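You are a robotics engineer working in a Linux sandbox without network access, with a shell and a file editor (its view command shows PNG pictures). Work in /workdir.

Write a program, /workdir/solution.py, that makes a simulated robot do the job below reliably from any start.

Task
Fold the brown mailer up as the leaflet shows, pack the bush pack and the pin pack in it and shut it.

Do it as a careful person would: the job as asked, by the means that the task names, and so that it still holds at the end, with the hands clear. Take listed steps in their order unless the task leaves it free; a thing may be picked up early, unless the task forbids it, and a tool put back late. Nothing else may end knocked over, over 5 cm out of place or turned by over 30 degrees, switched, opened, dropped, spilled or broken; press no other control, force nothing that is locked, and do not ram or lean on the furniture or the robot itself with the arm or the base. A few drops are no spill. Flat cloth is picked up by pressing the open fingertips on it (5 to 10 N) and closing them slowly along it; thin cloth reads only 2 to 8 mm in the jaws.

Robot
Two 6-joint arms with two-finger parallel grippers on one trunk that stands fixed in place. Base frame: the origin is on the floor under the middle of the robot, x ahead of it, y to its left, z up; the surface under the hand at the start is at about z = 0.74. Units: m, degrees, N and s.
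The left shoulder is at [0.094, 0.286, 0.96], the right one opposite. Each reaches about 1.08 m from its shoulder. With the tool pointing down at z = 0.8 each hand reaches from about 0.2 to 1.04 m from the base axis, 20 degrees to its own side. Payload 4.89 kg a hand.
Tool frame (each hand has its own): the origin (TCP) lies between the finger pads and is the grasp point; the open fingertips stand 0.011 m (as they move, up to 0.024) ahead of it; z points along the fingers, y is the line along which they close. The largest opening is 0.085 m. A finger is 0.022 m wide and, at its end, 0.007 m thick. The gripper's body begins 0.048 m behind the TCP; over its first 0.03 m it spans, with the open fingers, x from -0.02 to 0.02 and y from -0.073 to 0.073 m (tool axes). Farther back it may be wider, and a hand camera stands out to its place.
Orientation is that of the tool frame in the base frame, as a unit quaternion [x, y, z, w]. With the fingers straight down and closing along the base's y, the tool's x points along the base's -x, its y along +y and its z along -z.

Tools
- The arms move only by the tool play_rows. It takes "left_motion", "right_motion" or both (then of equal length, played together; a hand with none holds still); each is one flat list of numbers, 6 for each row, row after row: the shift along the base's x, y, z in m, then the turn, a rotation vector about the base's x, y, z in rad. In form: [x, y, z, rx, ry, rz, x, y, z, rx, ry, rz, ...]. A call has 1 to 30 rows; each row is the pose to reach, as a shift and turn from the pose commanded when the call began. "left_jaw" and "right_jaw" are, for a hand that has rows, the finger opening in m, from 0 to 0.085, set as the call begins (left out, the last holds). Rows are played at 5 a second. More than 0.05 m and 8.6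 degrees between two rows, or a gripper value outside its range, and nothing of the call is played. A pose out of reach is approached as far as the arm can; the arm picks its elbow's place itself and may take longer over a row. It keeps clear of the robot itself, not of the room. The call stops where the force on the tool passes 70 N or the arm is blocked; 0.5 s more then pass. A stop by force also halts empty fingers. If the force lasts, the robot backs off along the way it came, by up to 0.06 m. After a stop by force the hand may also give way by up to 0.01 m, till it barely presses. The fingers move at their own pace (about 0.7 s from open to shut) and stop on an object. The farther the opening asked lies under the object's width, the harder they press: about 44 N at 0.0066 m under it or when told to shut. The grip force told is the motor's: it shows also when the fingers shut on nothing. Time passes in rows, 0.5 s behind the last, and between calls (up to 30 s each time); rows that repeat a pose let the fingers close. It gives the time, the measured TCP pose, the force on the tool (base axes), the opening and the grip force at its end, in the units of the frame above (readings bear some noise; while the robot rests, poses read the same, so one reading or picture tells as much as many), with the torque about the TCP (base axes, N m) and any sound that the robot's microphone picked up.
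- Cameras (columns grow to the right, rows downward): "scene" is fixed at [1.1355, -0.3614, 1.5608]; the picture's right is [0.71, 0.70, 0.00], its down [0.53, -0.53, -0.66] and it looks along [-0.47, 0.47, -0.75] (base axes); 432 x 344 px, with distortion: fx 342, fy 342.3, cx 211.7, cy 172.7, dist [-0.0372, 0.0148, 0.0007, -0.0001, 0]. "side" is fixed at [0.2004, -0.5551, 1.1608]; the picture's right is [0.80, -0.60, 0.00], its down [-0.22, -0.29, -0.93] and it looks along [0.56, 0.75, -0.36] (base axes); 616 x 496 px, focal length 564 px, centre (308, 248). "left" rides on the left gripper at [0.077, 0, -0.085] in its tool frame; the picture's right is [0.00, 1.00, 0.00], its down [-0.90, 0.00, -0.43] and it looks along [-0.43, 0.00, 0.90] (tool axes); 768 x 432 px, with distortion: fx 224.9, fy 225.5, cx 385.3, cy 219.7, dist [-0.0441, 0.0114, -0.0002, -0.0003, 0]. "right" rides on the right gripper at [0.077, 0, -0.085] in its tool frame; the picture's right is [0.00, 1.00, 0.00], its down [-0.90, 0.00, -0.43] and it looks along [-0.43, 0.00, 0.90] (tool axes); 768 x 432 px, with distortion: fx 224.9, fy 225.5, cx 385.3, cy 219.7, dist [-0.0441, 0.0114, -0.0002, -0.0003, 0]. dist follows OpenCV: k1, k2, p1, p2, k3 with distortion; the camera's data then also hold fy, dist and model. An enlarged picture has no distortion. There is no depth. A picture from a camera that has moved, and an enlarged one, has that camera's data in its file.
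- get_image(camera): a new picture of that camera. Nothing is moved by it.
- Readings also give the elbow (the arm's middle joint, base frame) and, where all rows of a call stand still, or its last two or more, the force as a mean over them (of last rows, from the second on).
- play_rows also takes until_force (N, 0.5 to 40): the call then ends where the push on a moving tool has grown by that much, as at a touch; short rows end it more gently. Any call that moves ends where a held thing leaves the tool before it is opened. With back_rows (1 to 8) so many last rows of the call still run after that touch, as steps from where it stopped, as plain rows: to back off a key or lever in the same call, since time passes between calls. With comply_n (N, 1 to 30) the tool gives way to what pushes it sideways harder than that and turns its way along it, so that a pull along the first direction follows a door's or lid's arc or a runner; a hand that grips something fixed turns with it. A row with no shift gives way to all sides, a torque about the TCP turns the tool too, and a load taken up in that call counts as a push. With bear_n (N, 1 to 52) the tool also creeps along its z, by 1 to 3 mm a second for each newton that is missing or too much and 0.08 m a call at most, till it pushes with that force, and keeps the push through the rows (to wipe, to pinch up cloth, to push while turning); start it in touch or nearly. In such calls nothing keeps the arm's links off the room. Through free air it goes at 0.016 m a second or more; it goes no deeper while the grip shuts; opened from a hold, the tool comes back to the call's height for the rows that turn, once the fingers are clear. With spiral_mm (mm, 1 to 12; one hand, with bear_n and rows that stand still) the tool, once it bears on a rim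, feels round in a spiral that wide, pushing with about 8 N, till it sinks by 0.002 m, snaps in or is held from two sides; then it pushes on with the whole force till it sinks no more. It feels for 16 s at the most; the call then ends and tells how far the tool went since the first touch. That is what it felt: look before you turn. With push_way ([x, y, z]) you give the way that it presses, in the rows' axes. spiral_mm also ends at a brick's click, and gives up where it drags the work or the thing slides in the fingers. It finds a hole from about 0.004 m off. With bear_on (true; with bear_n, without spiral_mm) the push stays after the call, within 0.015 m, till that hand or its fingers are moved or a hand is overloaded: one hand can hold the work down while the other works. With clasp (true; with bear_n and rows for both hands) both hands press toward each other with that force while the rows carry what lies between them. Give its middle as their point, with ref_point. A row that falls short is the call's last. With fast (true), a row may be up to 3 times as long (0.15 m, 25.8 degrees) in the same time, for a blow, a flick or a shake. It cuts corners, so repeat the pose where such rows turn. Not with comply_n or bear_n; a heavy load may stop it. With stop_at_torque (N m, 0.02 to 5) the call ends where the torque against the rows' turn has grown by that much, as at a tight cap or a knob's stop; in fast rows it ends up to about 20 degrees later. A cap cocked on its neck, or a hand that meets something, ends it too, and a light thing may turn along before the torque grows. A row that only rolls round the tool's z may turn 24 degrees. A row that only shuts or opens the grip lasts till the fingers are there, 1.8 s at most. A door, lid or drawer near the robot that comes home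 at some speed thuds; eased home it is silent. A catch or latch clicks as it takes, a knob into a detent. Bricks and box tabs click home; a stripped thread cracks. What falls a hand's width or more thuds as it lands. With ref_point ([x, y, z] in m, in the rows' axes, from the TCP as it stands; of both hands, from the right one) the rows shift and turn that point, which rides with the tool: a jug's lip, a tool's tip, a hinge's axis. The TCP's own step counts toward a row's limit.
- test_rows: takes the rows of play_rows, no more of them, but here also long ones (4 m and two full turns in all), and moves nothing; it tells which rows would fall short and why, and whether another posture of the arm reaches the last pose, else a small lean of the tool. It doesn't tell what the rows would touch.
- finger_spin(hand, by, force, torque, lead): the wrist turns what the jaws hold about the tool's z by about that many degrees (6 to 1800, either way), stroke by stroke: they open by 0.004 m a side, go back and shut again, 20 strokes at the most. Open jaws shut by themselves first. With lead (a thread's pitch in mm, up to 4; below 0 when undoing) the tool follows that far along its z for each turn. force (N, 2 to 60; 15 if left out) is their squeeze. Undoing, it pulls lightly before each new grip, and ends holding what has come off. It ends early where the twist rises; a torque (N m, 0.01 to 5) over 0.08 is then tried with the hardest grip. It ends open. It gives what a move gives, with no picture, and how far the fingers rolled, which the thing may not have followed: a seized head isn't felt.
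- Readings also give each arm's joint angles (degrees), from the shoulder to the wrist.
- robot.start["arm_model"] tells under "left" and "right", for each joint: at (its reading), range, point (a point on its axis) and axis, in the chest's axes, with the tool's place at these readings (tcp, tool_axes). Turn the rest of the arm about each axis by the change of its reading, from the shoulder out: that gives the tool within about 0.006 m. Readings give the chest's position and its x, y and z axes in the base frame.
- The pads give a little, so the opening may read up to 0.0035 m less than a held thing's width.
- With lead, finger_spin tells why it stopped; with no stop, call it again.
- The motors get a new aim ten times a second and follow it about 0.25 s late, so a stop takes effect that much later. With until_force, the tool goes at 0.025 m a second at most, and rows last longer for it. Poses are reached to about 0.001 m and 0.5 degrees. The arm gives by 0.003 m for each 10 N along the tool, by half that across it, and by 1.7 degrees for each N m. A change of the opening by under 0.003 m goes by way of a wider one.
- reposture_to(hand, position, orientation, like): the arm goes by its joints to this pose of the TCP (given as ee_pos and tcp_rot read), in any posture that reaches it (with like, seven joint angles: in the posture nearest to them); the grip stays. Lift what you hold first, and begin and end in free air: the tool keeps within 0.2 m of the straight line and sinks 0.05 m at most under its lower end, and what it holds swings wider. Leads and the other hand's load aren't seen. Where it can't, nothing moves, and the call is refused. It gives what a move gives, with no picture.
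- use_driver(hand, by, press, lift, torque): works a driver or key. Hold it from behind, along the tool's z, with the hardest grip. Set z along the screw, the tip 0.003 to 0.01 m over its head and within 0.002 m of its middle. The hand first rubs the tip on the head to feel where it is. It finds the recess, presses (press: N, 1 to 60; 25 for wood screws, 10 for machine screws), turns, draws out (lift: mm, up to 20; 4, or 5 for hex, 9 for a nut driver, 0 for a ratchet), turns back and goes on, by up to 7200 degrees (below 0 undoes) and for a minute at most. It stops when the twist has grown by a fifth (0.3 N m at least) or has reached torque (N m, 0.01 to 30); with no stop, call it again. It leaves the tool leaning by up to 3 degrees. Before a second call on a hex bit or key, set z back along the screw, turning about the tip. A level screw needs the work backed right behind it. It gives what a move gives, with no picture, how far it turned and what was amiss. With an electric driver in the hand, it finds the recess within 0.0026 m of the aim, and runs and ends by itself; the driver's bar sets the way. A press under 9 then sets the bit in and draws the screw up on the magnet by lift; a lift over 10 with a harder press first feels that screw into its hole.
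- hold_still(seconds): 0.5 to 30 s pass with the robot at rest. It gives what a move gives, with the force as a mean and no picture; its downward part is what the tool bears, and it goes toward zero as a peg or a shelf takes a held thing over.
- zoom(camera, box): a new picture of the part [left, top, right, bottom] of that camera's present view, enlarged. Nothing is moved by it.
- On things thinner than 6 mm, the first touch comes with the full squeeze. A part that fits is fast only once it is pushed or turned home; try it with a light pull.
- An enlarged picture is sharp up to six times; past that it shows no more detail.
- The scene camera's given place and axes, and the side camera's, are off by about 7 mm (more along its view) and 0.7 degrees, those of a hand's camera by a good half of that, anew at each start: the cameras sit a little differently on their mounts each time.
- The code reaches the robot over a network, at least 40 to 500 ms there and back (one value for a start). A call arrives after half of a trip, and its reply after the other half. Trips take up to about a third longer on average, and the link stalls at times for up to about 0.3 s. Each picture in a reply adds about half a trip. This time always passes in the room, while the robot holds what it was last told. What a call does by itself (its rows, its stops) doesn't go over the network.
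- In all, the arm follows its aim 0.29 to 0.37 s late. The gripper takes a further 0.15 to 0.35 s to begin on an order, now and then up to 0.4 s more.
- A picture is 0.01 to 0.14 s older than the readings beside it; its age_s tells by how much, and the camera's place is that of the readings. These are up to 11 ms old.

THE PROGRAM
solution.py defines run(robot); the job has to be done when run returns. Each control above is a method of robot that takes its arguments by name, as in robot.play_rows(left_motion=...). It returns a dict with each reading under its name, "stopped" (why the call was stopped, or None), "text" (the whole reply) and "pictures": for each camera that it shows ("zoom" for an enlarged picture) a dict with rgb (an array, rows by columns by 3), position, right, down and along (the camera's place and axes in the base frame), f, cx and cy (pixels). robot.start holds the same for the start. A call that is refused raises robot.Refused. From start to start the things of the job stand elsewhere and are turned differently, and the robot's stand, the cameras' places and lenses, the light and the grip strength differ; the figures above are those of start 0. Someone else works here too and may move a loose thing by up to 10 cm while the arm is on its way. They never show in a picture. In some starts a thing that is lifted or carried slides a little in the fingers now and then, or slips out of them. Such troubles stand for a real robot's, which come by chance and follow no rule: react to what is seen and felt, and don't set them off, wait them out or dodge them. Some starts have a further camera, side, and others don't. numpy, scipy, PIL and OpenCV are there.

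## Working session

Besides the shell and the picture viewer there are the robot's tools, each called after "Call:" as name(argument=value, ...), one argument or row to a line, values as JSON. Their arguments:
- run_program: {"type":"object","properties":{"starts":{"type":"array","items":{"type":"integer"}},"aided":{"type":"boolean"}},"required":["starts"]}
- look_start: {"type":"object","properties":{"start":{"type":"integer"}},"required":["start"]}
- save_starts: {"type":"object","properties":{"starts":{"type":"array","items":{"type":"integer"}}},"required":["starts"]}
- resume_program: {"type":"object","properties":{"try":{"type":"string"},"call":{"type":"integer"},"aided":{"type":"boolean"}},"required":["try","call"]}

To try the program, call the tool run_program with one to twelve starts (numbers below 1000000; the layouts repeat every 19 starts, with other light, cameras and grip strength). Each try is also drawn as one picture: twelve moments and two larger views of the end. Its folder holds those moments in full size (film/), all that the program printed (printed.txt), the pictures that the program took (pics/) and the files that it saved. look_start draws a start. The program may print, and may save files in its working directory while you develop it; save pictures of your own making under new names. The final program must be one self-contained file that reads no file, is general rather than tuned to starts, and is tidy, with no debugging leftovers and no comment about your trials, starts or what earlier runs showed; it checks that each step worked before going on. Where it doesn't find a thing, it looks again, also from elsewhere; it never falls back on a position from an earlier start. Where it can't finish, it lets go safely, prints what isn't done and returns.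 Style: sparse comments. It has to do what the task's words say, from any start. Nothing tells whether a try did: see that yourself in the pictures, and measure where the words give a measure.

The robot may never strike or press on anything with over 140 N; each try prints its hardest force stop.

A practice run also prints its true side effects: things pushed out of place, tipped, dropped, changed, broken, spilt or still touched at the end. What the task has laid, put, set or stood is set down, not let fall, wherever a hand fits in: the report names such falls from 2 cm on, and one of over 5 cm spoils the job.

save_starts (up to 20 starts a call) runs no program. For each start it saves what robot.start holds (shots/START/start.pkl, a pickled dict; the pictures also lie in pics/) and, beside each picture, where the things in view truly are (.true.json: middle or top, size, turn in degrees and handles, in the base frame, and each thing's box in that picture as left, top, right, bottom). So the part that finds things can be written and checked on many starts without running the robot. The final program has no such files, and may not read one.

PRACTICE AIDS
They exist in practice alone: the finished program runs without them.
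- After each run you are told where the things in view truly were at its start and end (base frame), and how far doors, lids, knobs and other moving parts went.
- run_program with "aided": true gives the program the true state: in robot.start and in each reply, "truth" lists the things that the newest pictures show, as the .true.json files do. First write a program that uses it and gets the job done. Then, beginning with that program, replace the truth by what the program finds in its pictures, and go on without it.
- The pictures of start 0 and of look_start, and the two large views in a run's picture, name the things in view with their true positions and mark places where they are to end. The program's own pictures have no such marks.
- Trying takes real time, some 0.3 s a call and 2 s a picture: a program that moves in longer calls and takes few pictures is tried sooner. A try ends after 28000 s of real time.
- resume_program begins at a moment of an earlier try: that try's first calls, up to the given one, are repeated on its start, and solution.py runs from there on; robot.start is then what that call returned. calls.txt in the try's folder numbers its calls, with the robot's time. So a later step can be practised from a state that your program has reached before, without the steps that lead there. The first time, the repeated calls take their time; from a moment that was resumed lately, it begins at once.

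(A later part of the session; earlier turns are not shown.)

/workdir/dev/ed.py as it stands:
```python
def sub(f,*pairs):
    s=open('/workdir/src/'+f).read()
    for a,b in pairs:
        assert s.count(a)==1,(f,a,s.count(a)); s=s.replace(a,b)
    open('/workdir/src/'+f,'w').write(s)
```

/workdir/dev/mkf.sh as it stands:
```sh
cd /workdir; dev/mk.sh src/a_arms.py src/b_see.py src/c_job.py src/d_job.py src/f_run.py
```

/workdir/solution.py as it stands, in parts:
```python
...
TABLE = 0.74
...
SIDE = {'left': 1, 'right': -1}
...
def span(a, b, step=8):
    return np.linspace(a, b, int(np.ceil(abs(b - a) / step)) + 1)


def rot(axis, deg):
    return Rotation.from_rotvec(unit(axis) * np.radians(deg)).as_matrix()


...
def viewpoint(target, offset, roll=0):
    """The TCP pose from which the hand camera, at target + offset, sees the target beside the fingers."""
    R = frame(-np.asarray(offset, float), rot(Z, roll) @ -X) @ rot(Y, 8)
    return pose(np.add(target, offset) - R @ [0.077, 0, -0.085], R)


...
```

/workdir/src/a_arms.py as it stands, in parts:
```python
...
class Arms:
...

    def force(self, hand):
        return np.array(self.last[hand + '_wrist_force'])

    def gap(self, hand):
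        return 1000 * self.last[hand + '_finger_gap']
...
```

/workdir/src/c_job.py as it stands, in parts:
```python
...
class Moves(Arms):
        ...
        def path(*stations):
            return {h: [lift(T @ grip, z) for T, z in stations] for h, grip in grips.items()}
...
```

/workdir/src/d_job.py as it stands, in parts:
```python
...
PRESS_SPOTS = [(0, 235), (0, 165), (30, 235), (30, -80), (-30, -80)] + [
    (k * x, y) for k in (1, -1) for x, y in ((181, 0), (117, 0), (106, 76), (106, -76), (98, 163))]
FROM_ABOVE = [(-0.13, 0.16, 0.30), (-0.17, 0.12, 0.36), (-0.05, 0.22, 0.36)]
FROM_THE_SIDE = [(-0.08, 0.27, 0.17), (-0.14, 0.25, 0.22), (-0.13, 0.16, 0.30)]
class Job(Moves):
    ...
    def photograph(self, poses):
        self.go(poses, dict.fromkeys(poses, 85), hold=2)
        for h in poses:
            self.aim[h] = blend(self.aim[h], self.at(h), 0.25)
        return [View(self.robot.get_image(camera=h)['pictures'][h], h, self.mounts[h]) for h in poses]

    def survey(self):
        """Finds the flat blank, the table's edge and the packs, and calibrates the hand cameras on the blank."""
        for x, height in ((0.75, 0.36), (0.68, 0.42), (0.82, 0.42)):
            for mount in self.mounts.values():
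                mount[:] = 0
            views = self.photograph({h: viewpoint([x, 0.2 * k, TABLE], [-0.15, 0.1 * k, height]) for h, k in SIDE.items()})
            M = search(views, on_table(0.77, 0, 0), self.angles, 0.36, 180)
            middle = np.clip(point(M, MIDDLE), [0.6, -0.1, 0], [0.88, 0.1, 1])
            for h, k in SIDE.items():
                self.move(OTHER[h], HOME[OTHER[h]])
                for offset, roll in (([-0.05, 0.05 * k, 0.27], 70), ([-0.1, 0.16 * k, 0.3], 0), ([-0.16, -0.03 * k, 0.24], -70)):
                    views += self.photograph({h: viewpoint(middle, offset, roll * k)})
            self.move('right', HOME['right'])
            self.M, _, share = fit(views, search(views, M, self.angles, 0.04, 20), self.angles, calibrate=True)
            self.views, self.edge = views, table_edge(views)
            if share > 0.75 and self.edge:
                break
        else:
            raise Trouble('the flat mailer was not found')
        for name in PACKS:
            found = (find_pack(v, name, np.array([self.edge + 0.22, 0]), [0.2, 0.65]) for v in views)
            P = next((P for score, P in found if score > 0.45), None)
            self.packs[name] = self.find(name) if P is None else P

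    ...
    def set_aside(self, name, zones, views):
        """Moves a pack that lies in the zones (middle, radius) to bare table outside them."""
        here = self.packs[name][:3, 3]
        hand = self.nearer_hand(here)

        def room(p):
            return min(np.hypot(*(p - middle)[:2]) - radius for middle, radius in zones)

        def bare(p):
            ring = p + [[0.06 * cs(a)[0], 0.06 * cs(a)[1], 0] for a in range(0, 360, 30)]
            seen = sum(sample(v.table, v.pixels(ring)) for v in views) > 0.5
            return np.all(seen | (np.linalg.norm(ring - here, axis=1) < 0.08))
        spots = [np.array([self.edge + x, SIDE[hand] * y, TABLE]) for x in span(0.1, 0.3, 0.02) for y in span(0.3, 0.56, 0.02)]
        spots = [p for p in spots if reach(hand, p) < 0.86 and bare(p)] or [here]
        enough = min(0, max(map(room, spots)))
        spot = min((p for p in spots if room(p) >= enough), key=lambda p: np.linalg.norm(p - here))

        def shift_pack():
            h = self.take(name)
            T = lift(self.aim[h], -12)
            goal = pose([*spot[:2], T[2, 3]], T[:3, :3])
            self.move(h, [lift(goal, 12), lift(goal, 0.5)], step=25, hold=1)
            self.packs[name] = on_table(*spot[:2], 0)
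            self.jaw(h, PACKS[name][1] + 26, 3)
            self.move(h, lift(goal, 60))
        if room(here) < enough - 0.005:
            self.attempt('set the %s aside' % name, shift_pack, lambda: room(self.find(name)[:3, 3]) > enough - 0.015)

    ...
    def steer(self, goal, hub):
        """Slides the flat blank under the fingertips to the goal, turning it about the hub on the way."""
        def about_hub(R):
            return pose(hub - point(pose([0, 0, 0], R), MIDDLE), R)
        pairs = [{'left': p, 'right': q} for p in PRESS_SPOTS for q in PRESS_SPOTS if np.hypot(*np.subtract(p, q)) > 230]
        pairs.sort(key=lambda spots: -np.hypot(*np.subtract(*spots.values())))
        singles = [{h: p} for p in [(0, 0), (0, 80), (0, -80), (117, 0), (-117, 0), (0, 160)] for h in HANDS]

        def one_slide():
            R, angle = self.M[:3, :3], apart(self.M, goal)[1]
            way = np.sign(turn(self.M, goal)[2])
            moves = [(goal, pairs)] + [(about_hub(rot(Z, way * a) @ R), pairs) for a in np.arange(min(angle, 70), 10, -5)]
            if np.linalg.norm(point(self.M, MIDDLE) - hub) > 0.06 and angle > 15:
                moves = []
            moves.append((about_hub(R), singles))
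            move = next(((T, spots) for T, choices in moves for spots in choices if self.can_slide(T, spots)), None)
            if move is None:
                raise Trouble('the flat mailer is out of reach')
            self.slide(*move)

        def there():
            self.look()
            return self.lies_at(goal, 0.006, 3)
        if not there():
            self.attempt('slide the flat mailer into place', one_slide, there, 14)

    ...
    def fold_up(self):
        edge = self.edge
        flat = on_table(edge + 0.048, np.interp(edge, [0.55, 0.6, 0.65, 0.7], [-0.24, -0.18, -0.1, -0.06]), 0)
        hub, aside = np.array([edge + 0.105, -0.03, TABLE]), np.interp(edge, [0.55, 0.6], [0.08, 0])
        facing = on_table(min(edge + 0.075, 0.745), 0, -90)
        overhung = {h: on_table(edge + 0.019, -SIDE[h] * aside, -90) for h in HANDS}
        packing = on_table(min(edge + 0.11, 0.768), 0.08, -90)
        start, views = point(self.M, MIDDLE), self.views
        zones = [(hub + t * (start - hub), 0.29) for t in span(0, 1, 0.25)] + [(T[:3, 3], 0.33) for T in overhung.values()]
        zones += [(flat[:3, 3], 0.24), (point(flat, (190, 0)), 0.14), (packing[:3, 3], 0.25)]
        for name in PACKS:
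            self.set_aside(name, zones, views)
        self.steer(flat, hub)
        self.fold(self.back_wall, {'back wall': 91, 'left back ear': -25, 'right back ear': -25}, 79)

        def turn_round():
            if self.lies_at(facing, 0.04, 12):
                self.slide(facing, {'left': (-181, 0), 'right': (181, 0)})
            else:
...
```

```bash
cd /workdir; ls runs | tail -20; python3 dev/lg.py 039_start284 0 9999 '#' | tail -60
```

```text
034_start234
035_start234
036_start234
037_start247
037_start248
037_start249
037_start252
037_start253
037_start255
037_start256
037_start258
037_start261
037_start264
037_start265
038_start253
039_start270
039_start272
039_start274
039_start275
039_start284
18 # pin pack 0.38 0.778,-0.264,-22 err 10
18 # pin pack 0.55 0.782,-0.270,-14 err 3
18 # bush pack 0.51 0.794,0.382,58 err 6
18 # survey edge 0.698 q [0.87] [[5.1, 0.9, 4.3, -0.7, -4.1, 1.0], [-6.0, 0.9, -4.5, -5.2, -1.4, 0.0]]
21 # pin pack 0.61 0.782,-0.270,-14 err 3
23 # pin pack 0.83 0.784,-0.270,-14 err 1
33 # pin pack 0.64 0.796,-0.339,-14 err 2
36 # bush pack 0.91 0.798,0.384,50 err 2
38 # bush pack 0.65 0.798,0.382,50 err 2
48 # bush pack 0.87 0.798,0.413,50 err 1
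51 # look 0.846,0.080,38.6 err -1.4,0.9,-0.4 q 0.93
58 # look 0.847,-0.025,42.3 err -0.8,0.5,0.3 q 0.92
65 # look 0.830,-0.069,15.8 err -1.6,0.6,-0.2 q 0.90
72 # look 0.770,-0.064,5.5 err -2.5,-0.3,0.5 q 0.91
79 # look 0.753,-0.061,1.5 err -1.7,-0.2,0.5 q 0.93
86 # look 0.750,-0.062,0.9 err -2.0,0.4,-0.1 q 0.90
105 # look 0.753,-0.064,0.3 err -0.8,0.4,0.3 q 0.96 bw=93/93 lbe=-25/-25 rbe=-26/-26
115 # look 0.742,-0.004,-89.6 err -0.3,-1.2,0.4 q 0.95 bw=93/88
128 # look 0.745,-0.003,-90.4 err 0.1,-0.4,-0.4 q 0.97 bw=93/88 fw=85/85 lfe=-14/-14 rfe=-12/-12
135 # look 0.715,-0.001,-90.1 err -0.5,-1.1,-0.1 q 0.99 bw=93/87 fw=85/87
145 # look 0.715,-0.000,-90.1 err -0.6,-1.0,-0.1 q 0.99 bw=93/84 fw=85/88 rbe=90/90 rfe=90/90
154 # look 0.717,-0.002,-89.7 err 0.6,0.1,0.3 q 0.97 bw=93/84 fw=85/88
164 # look 0.716,-0.001,-89.4 err 0.3,-0.7,0.6 q 0.98 bw=93/84 fw=85/86 lbe=90/90 lfe=90/90
170 # look 0.716,-0.001,-89.5 err 1.2,-0.7,0.5 q 0.97 bw=90/90 fw=85/86
186 # look 0.716,-0.001,-89.4 err 0.4,0.3,0.6 q 0.96 bw=90/87 fw=85/85 low=90/90 lr=90/90 liw=90/90
191 # look 0.716,-0.001,-89.6 err 0.4,0.4,0.4 q 0.96 bw=90/87 fw=85/86 low=90/90 lr=90/90 liw=90/90
201 # look 0.716,0.001,-90.2 err -1.1,-0.2,-0.2 q 0.97 bw=90/88 fw=85/85
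217 # look 0.716,0.001,-90.3 err -0.0,-0.1,-0.3 q 0.99 bw=90/87 fw=85/86 row=90/90 rr=90/90 riw=90/90
222 # look 0.716,0.001,-90.3 err 0.2,-0.2,-0.3 q 0.95 bw=90/87 fw=85/86 row=90/90 rr=90/90 riw=90/90
226 # look 0.768,0.080,-89.8 err 0.6,-0.7,0.2 q 0.95 bw=90/87 fw=85/83
235 # look 0.768,0.080,-89.7 err 0.7,-1.0,0.3 q 1.00 bw=90/90 fw=85/86 rw=94/94
243 # look 0.768,0.081,-89.8 err 0.1,-1.2,0.2 q 0.95 bw=90/91 fw=85/87
252 # look 0.768,0.081,-89.8 err 0.4,-1.1,0.2 q 0.95 bw=90/92 fw=85/87 lw=94/94
260 # look 0.768,0.081,-89.6 err 0.3,-1.2,0.4 q 0.96 bw=90/84 fw=85/86 f=50/50 l=-18/-18
266 # look 0.768,0.081,-89.7 err 0.3,-1.2,0.3 q 0.97 bw=90/84 fw=85/88
269 # bush pack 0.86 0.798,0.413,50 err 1
271 # bush pack 0.80 0.786,0.345,50 err 2
275 # bush pack 0.91 0.788,0.345,50 err 1
277 # bush pack 0.63 0.786,0.341,50 err 3
290 # look 0.768,0.080,-89.8 err 0.5,-1.2,0.2 q 0.97 bw=90/84 fw=85/88
290 # bush pack 0.60 0.770,0.080,-2 err 2
290 # bush pack 0.51 0.772,0.080,2 err 0
290 # bush pack 0.60 0.770,0.080,-2 err 2
290 # bush pack 0.51 0.772,0.080,2 err 0
293 # pin pack 0.64 0.796,-0.337,-14 err 1
295 # pin pack 0.87 0.796,-0.337,-14 err 1
308 # look 0.768,0.081,-89.7 err 0.2,-1.2,0.3 q 0.98 bw=90/84 fw=85/88
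308 # pin pack 0.77 0.768,0.079,-90 err 1
308 # pin pack 0.74 0.768,0.079,-90 err 1
308 # pin pack 0.77 0.768,0.079,-90 err 1
308 # pin pack 0.74 0.768,0.079,-90 err 1
317 # look 0.767,0.081,-89.3 err 0.5,-0.8,-0.3 q 0.95 bw=90/91 fw=85/87 l=3/3 f=43/43
343 # look 0.765,0.081,-89.8 err -0.1,-1.0,0.2 q 0.96 bw=90/91 fw=85/90 l=87/87 f=89/89
```

```bash
cd /workdir; python3 dev/lg.py 039_start284 276 360 n | cut -c1-170; for s in 270 272 274 275; do echo == $s; python3 dev/lg.py 039_start$s 0 9999 '#' | awk '/look/ {for(i=1;i<=NF;i++) if($i=="q") q=$(i+1); if(min==""||q<min) min=q} END {print "min q", min}'; python3 dev/lg.py 039_start$s 0 9999 '#' | tail -10 | awk '!s[$0]++' | cut -c1-120; done
```

```text
276 photograph bw=84 fw=90 lbe=89 lfe=89 liw=89 llw=93 low=90 lwt=90 l=-17 riw=90 rlw=93 tf=48  
279 take rbe=89  
280 take  bus[.787,.345,.748] 50 
281 take  bus[.787,.344,.76] 50 
282 put_in rfe=89 bus[.733,.255,.763] 0 t1 
283 put_in row=90 rwt=89 bus[.771,.08,.772] 0 
284 put_in  bus[.772,.08,.751] 1 
298 take  pin[.797,-.337,.748] -14 
299 take  pin[.797,-.337,.76] -14 
300 put_in  pin[.734,-.096,.763] -90 
301 put_in  pin[.768,.077,.788] -90 
302 put_in  pin[.768,.078,.767] -90 r p0,1,49 F1,0,3 g44.1 e0,-0,3 
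303 put_in  pin[.769,.078,.767] -90 
305 put_in   r p113,-72,220 F0,0,-0 g51.4 e3,-2,-2 
312 pinch_side  bro[.769,.08,.741] -90 pin[.768,.077,.767] -89 bus[.771,.079,.751] 1 r p86,-32,61 F-0,-1,2 g9.6 
313 lid_forward  bro[.768,.08,.742] -90 pin[.768,.078,.767] -89 bus[.771,.08,.751] 1 
314 lid_forward bw=91 l=20 tf=44 bro[.766,.081,.742] -89 pin[.766,.078,.767] -88 bus[.769,.08,.751] 2 l p-71,28,157 F-2,4,1 g0.0 
315 lid_forward l=3 bro[.768,.08,.742] -89 pin[.767,.078,.767] -89 bus[.771,.08,.751] 1 
316 photograph  bro[.768,.081,.742] -89 pin[.768,.078,.767] -89 
319 shut l=6 tf=107 bro[.768,.081,.741] -89 l p10,32,168 F0,-0,3 g50.5 
320 shut tf=118  l p10,27,164 F-0,-1,3 g35.0 
324 backstop  bro[.768,.081,.741] -90 pin[.767,.078,.767] -89 r p42,68,43 F-1,2,0 g0.0 
325 shut l=58 bro[.767,.08,.741] -90 pin[.766,.078,.767] -89 bus[.77,.08,.751] 1 l p10,-37,104 F1,-3,4 g35.7 
326 shut l=64 tf=105 pin[.767,.078,.767] -89 l p11,-32,107 F-1,-3,4 g34.8 e1,-3,2 LEFT 
327 shut l=68 bro[.767,.081,.741] -90 l p10,-29,106 F-0,-1,4 g34.5 
328 shut  bro[.765,.081,.741] -90 pin[.765,.078,.767] -89 bus[.768,.08,.751] 1 l p9,-45,101 F-1,2,2 g60.7 
329 shut l=87 tf=92  l p10,-45,80 F-0,-0,4 g60.7 
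332 press_lid l=91 tf=88  
335 shut  bro[.768,.081,.741] -89 pin[.768,.078,.767] -89 bus[.772,.08,.751] 1 l p25,-68,69 F1,-8,2 g0.1 
336 shut  bro[.766,.081,.741] -90 pin[.766,.078,.767] -89 bus[.77,.08,.751] 1 
337 shut  bus[.769,.08,.751] 1 
== 270
min q 0.15,0.94
254 # bush pack 0.51 0.754,0.080,2 err 3
257 # pin pack 0.73 0.716,-0.376,-38 err 2
259 # pin pack 0.87 0.716,-0.374,-38 err 3
272 # look 0.757,0.080,-89.6 err 0.0,-1.3,0.4 q 0.99 bw=89/85 fw=88/88
272 # pin pack 0.79 0.759,0.078,-90 err 1
272 # pin pack 0.77 0.757,0.078,-90 err 2
281 # look 0.756,0.080,-89.5 err -0.6,-0.6,0.5 q 0.91 bw=89/91 fw=88/87 l=3/3 f=42/42
306 # look 0.756,0.080,-90.0 err -0.6,-1.4,-0.0 q 0.96 bw=89/91 fw=88/89 l=86/86 f=90/90
== 272
min q 0.10,0.95
278 # bush pack 0.46 0.663,0.077,2 err 2
281 # pin pack 0.79 0.830,-0.374,-2 err 0
283 # pin pack 0.86 0.830,-0.374,-2 err 0
296 # look 0.659,0.079,-89.6 err -0.0,0.4,0.4 q 0.98 bw=90/85 fw=90/88
296 # pin pack 0.68 0.661,0.075,-90 err 2
296 # pin pack 0.71 0.661,0.077,-90 err 1
305 # look 0.659,0.079,-89.4 err 0.3,-0.3,-0.4 q 0.91 bw=90/91 fw=90/87 l=3/3 f=42/42
331 # look 0.658,0.079,-88.9 err 1.2,-0.1,0.1 q 0.94 bw=90/91 fw=90/90 l=86/86 f=90/90
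== 274
min q 0.90
263 # bush pack 0.51 0.759,0.077,-2 err 3
266 # pin pack 0.78 0.768,-0.337,10 err 2
268 # pin pack 0.85 0.768,-0.337,10 err 2
281 # look 0.760,0.079,-89.9 err -0.1,-0.5,0.1 q 0.98 bw=90/86 fw=88/88
281 # pin pack 0.78 0.760,0.079,-90 err 0
281 # pin pack 0.71 0.760,0.079,-90 err 0
290 # look 0.759,0.080,-89.9 err 0.0,-0.6,0.1 q 0.90 bw=90/91 fw=88/87 l=3/3 f=43/43
316 # look 0.759,0.079,-90.1 err 0.3,-1.0,-0.1 q 0.96 bw=90/91 fw=88/89 l=86/86 f=90/90
== 275
min q 0.92
249 # bush pack 0.51 0.661,0.077,2 err 2
252 # pin pack 0.78 0.830,-0.374,-30 err 2
254 # pin pack 0.89 0.830,-0.374,-30 err 2
267 # look 0.659,0.079,-90.1 err 1.0,-0.1,-0.1 q 0.98 bw=91/85 fw=91/88
267 # pin pack 0.81 0.663,0.077,-90 err 2
267 # pin pack 0.77 0.661,0.077,-90 err 1
276 # look 0.658,0.079,-90.0 err 0.6,-0.7,0.0 q 0.92 bw=91/91 fw=91/87 l=3/3 f=42/42
302 # look 0.659,0.080,-89.7 err 1.0,0.0,0.3 q 0.95 bw=91/91 fw=91/89 l=86/86 f=90/90
```

```bash
cd /workdir; cp src/d_job.py src/d_job_039.py; cp src/c_job.py src/c_job_039.py; cat dev/ed.py; python3 - <<'E'
import sys; sys.path.insert(0,'dev')
from ed import sub
sub('/workdir/src/d_job.py',
("""            views = self.photograph({h: viewpoint([x, 0.2 * k, TABLE], [-0.15, 0.1 * k, height]) for h, k in SIDE.items()})
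""","""            views = self.photograph({h: viewpoint([x, 0.2 * k, TABLE], [-0.15, 0.1 * k, height])
                                     for h, k in SIDE.items()})
"""),
("""                for offset, roll in (([-0.05, 0.05 * k, 0.27], 70), ([-0.1, 0.16 * k, 0.3], 0), ([-0.16, -0.03 * k, 0.24], -70)):
                    views += self.photograph({h: viewpoint(middle, offset, roll * k)})
""","""                for offset, roll in ALL_ROUND:
                    views += self.photograph({h: viewpoint(middle, np.multiply(offset, [1, k, 1]), roll * k)})
"""),
("""FROM_ABOVE = [""","""ALL_ROUND = [((-0.05, 0.05, 0.27), 70), ((-0.1, 0.16, 0.3), 0), ((-0.16, -0.03, 0.24), -70)]
FROM_ABOVE = ["""),
("""        spots = [np.array([self.edge + x, SIDE[hand] * y, TABLE]) for x in span(0.1, 0.3, 0.02) for y in span(0.3, 0.56, 0.02)]
""","""        spots = [np.array([self.edge + x, SIDE[hand] * y, TABLE])
                 for x in span(0.1, 0.3, 0.02) for y in span(0.3, 0.56, 0.02)]
"""),
("""        pairs = [{'left': p, 'right': q} for p in PRESS_SPOTS for q in PRESS_SPOTS if np.hypot(*np.subtract(p, q)) > 230]
""","""        pairs = [{'left': p, 'right': q} for p in PRESS_SPOTS for q in PRESS_SPOTS
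                 if np.hypot(*np.subtract(p, q)) > 230]
"""),
("""            moves = [(goal, pairs)] + [(about_hub(rot(Z, way * a) @ R), pairs) for a in np.arange(min(angle, 70), 10, -5)]
""","""            moves = [(goal, pairs)]
            moves += [(about_hub(rot(Z, way * a) @ R), pairs) for a in np.arange(min(angle, 70), 10, -5)]
"""),
("""        zones = [(hub + t * (start - hub), 0.29) for t in span(0, 1, 0.25)] + [(T[:3, 3], 0.33) for T in overhung.values()]
""","""        zones = [(hub + t * (start - hub), 0.29) for t in span(0, 1, 0.25)]
        zones += [(T[:3, 3], 0.33) for T in overhung.values()]
"""))
E
sh dev/mkf.sh; awk 'length > 120 {print FILENAME": "FNR": "length}' solution.py; python3 - <<'E'
import ast,re
s=open('/workdir/solution.py').read(); t=ast.parse(s)
names=[n.name for n in ast.walk(t) if isinstance(n,(ast.FunctionDef,ast.ClassDef))]+[x.id for n in t.body if isinstance(n,ast.Assign) for x in ast.walk(n.targets[0]) if isinstance(x,ast.Name)]
print([n for n in set(names) if len(re.findall(r'\b'+n+r'\b',s))<2])
print(re.findall(r'.*(?:print|open\(|truth|log).*',s))
E
```

```text
def sub(f,*pairs):
    s=open('/workdir/src/'+f).read()
    for a,b in pairs:
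        assert s.count(a)==1,(f,a,s.count(a)); s=s.replace(a,b)
    open('/workdir/src/'+f,'w').write(s)
solution.py: 837: 123
solution.py: 842: 129
solution.py: 984: 127
solution.py: 1028: 121
solution.py: 1035: 122
solution.py: 1137: 123
['run', 'force']
['        warmth, lit = np.log(smooth[..., 0] / smooth[..., 2]), smooth.mean(2) > 60', '        warmth, bright = np.log(tint[..., 0] / tint[..., 2]), tint.mean(2)', "        print('Not done: %s (%s).' % (', '.join(name for name, _ in steps), trouble))", "            print('The %s hand could not draw back (%s).' % (hand, trouble))"]
Traceback (most recent call last):
  File "<stdin>", line 3, in <module>
  File "/workdir/dev/ed.py", line 2, in sub
    s=open('/workdir/src/'+f).read()
      ~~~~^^^^^^^^^^^^^^^^^^^
FileNotFoundError: [Errno 2] No such file or directory: '/workdir/src//workdir/src/d_job.py'
```

```bash
cd /workdir; grep -n "\.force(" src/*.py dev/*.py | head; python3 - <<'E'
import sys; sys.path.insert(0,'dev')
from ed import sub
sub('d_job.py',
("""            views = self.photograph({h: viewpoint([x, 0.2 * k, TABLE], [-0.15, 0.1 * k, height]) for h, k in SIDE.items()})
""","""            views = self.photograph({h: viewpoint([x, 0.2 * k, TABLE], [-0.15, 0.1 * k, height])
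                                     for h, k in SIDE.items()})
"""),
("""                for offset, roll in (([-0.05, 0.05 * k, 0.27], 70), ([-0.1, 0.16 * k, 0.3], 0), ([-0.16, -0.03 * k, 0.24], -70)):
                    views += self.photograph({h: viewpoint(middle, offset, roll * k)})
""","""                for offset, roll in ALL_ROUND:
                    views += self.photograph({h: viewpoint(middle, np.multiply(offset, [1, k, 1]), roll * k)})
"""),
("""FROM_ABOVE = [""","""ALL_ROUND = [((-0.05, 0.05, 0.27), 70), ((-0.1, 0.16, 0.3), 0), ((-0.16, -0.03, 0.24), -70)]
FROM_ABOVE = ["""),
("""        spots = [np.array([self.edge + x, SIDE[hand] * y, TABLE]) for x in span(0.1, 0.3, 0.02) for y in span(0.3, 0.56, 0.02)]
""","""        spots = [np.array([self.edge + x, SIDE[hand] * y, TABLE])
                 for x in span(0.1, 0.3, 0.02) for y in span(0.3, 0.56, 0.02)]
"""),
("""        pairs = [{'left': p, 'right': q} for p in PRESS_SPOTS for q in PRESS_SPOTS if np.hypot(*np.subtract(p, q)) > 230]
""","""        pairs = [{'left': p, 'right': q} for p in PRESS_SPOTS for q in PRESS_SPOTS
                 if np.hypot(*np.subtract(p, q)) > 230]
"""),
("""            moves = [(goal, pairs)] + [(about_hub(rot(Z, way * a) @ R), pairs) for a in np.arange(min(angle, 70), 10, -5)]
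""","""            moves = [(goal, pairs)]
            moves += [(about_hub(rot(Z, way * a) @ R), pairs) for a in np.arange(min(angle, 70), 10, -5)]
"""),
("""        zones = [(hub + t * (start - hub), 0.29) for t in span(0, 1, 0.25)] + [(T[:3, 3], 0.33) for T in overhung.values()]
""","""        zones = [(hub + t * (start - hub), 0.29) for t in span(0, 1, 0.25)]
        zones += [(T[:3, 3], 0.33) for T in overhung.values()]
"""))
sub('a_arms.py',("""    def force(self, hand):
        return np.array(self.last[hand + '_wrist_force'])

""",""))
E
sh dev/mkf.sh; awk 'length > 120 {print FILENAME": "FNR": "length}' solution.py; python3 -c "import solution"
```

```text
dev/e11.py:15:        r = ang(); F = b.force('left')
dev/lib0.py:91:            out += ' |%s p%s F%s' % (h[0], f(1000 * (Mi @ s.at(h))[:3, 3], 1), f(Mi[:3, :3] @ s.force(h), 1))
```

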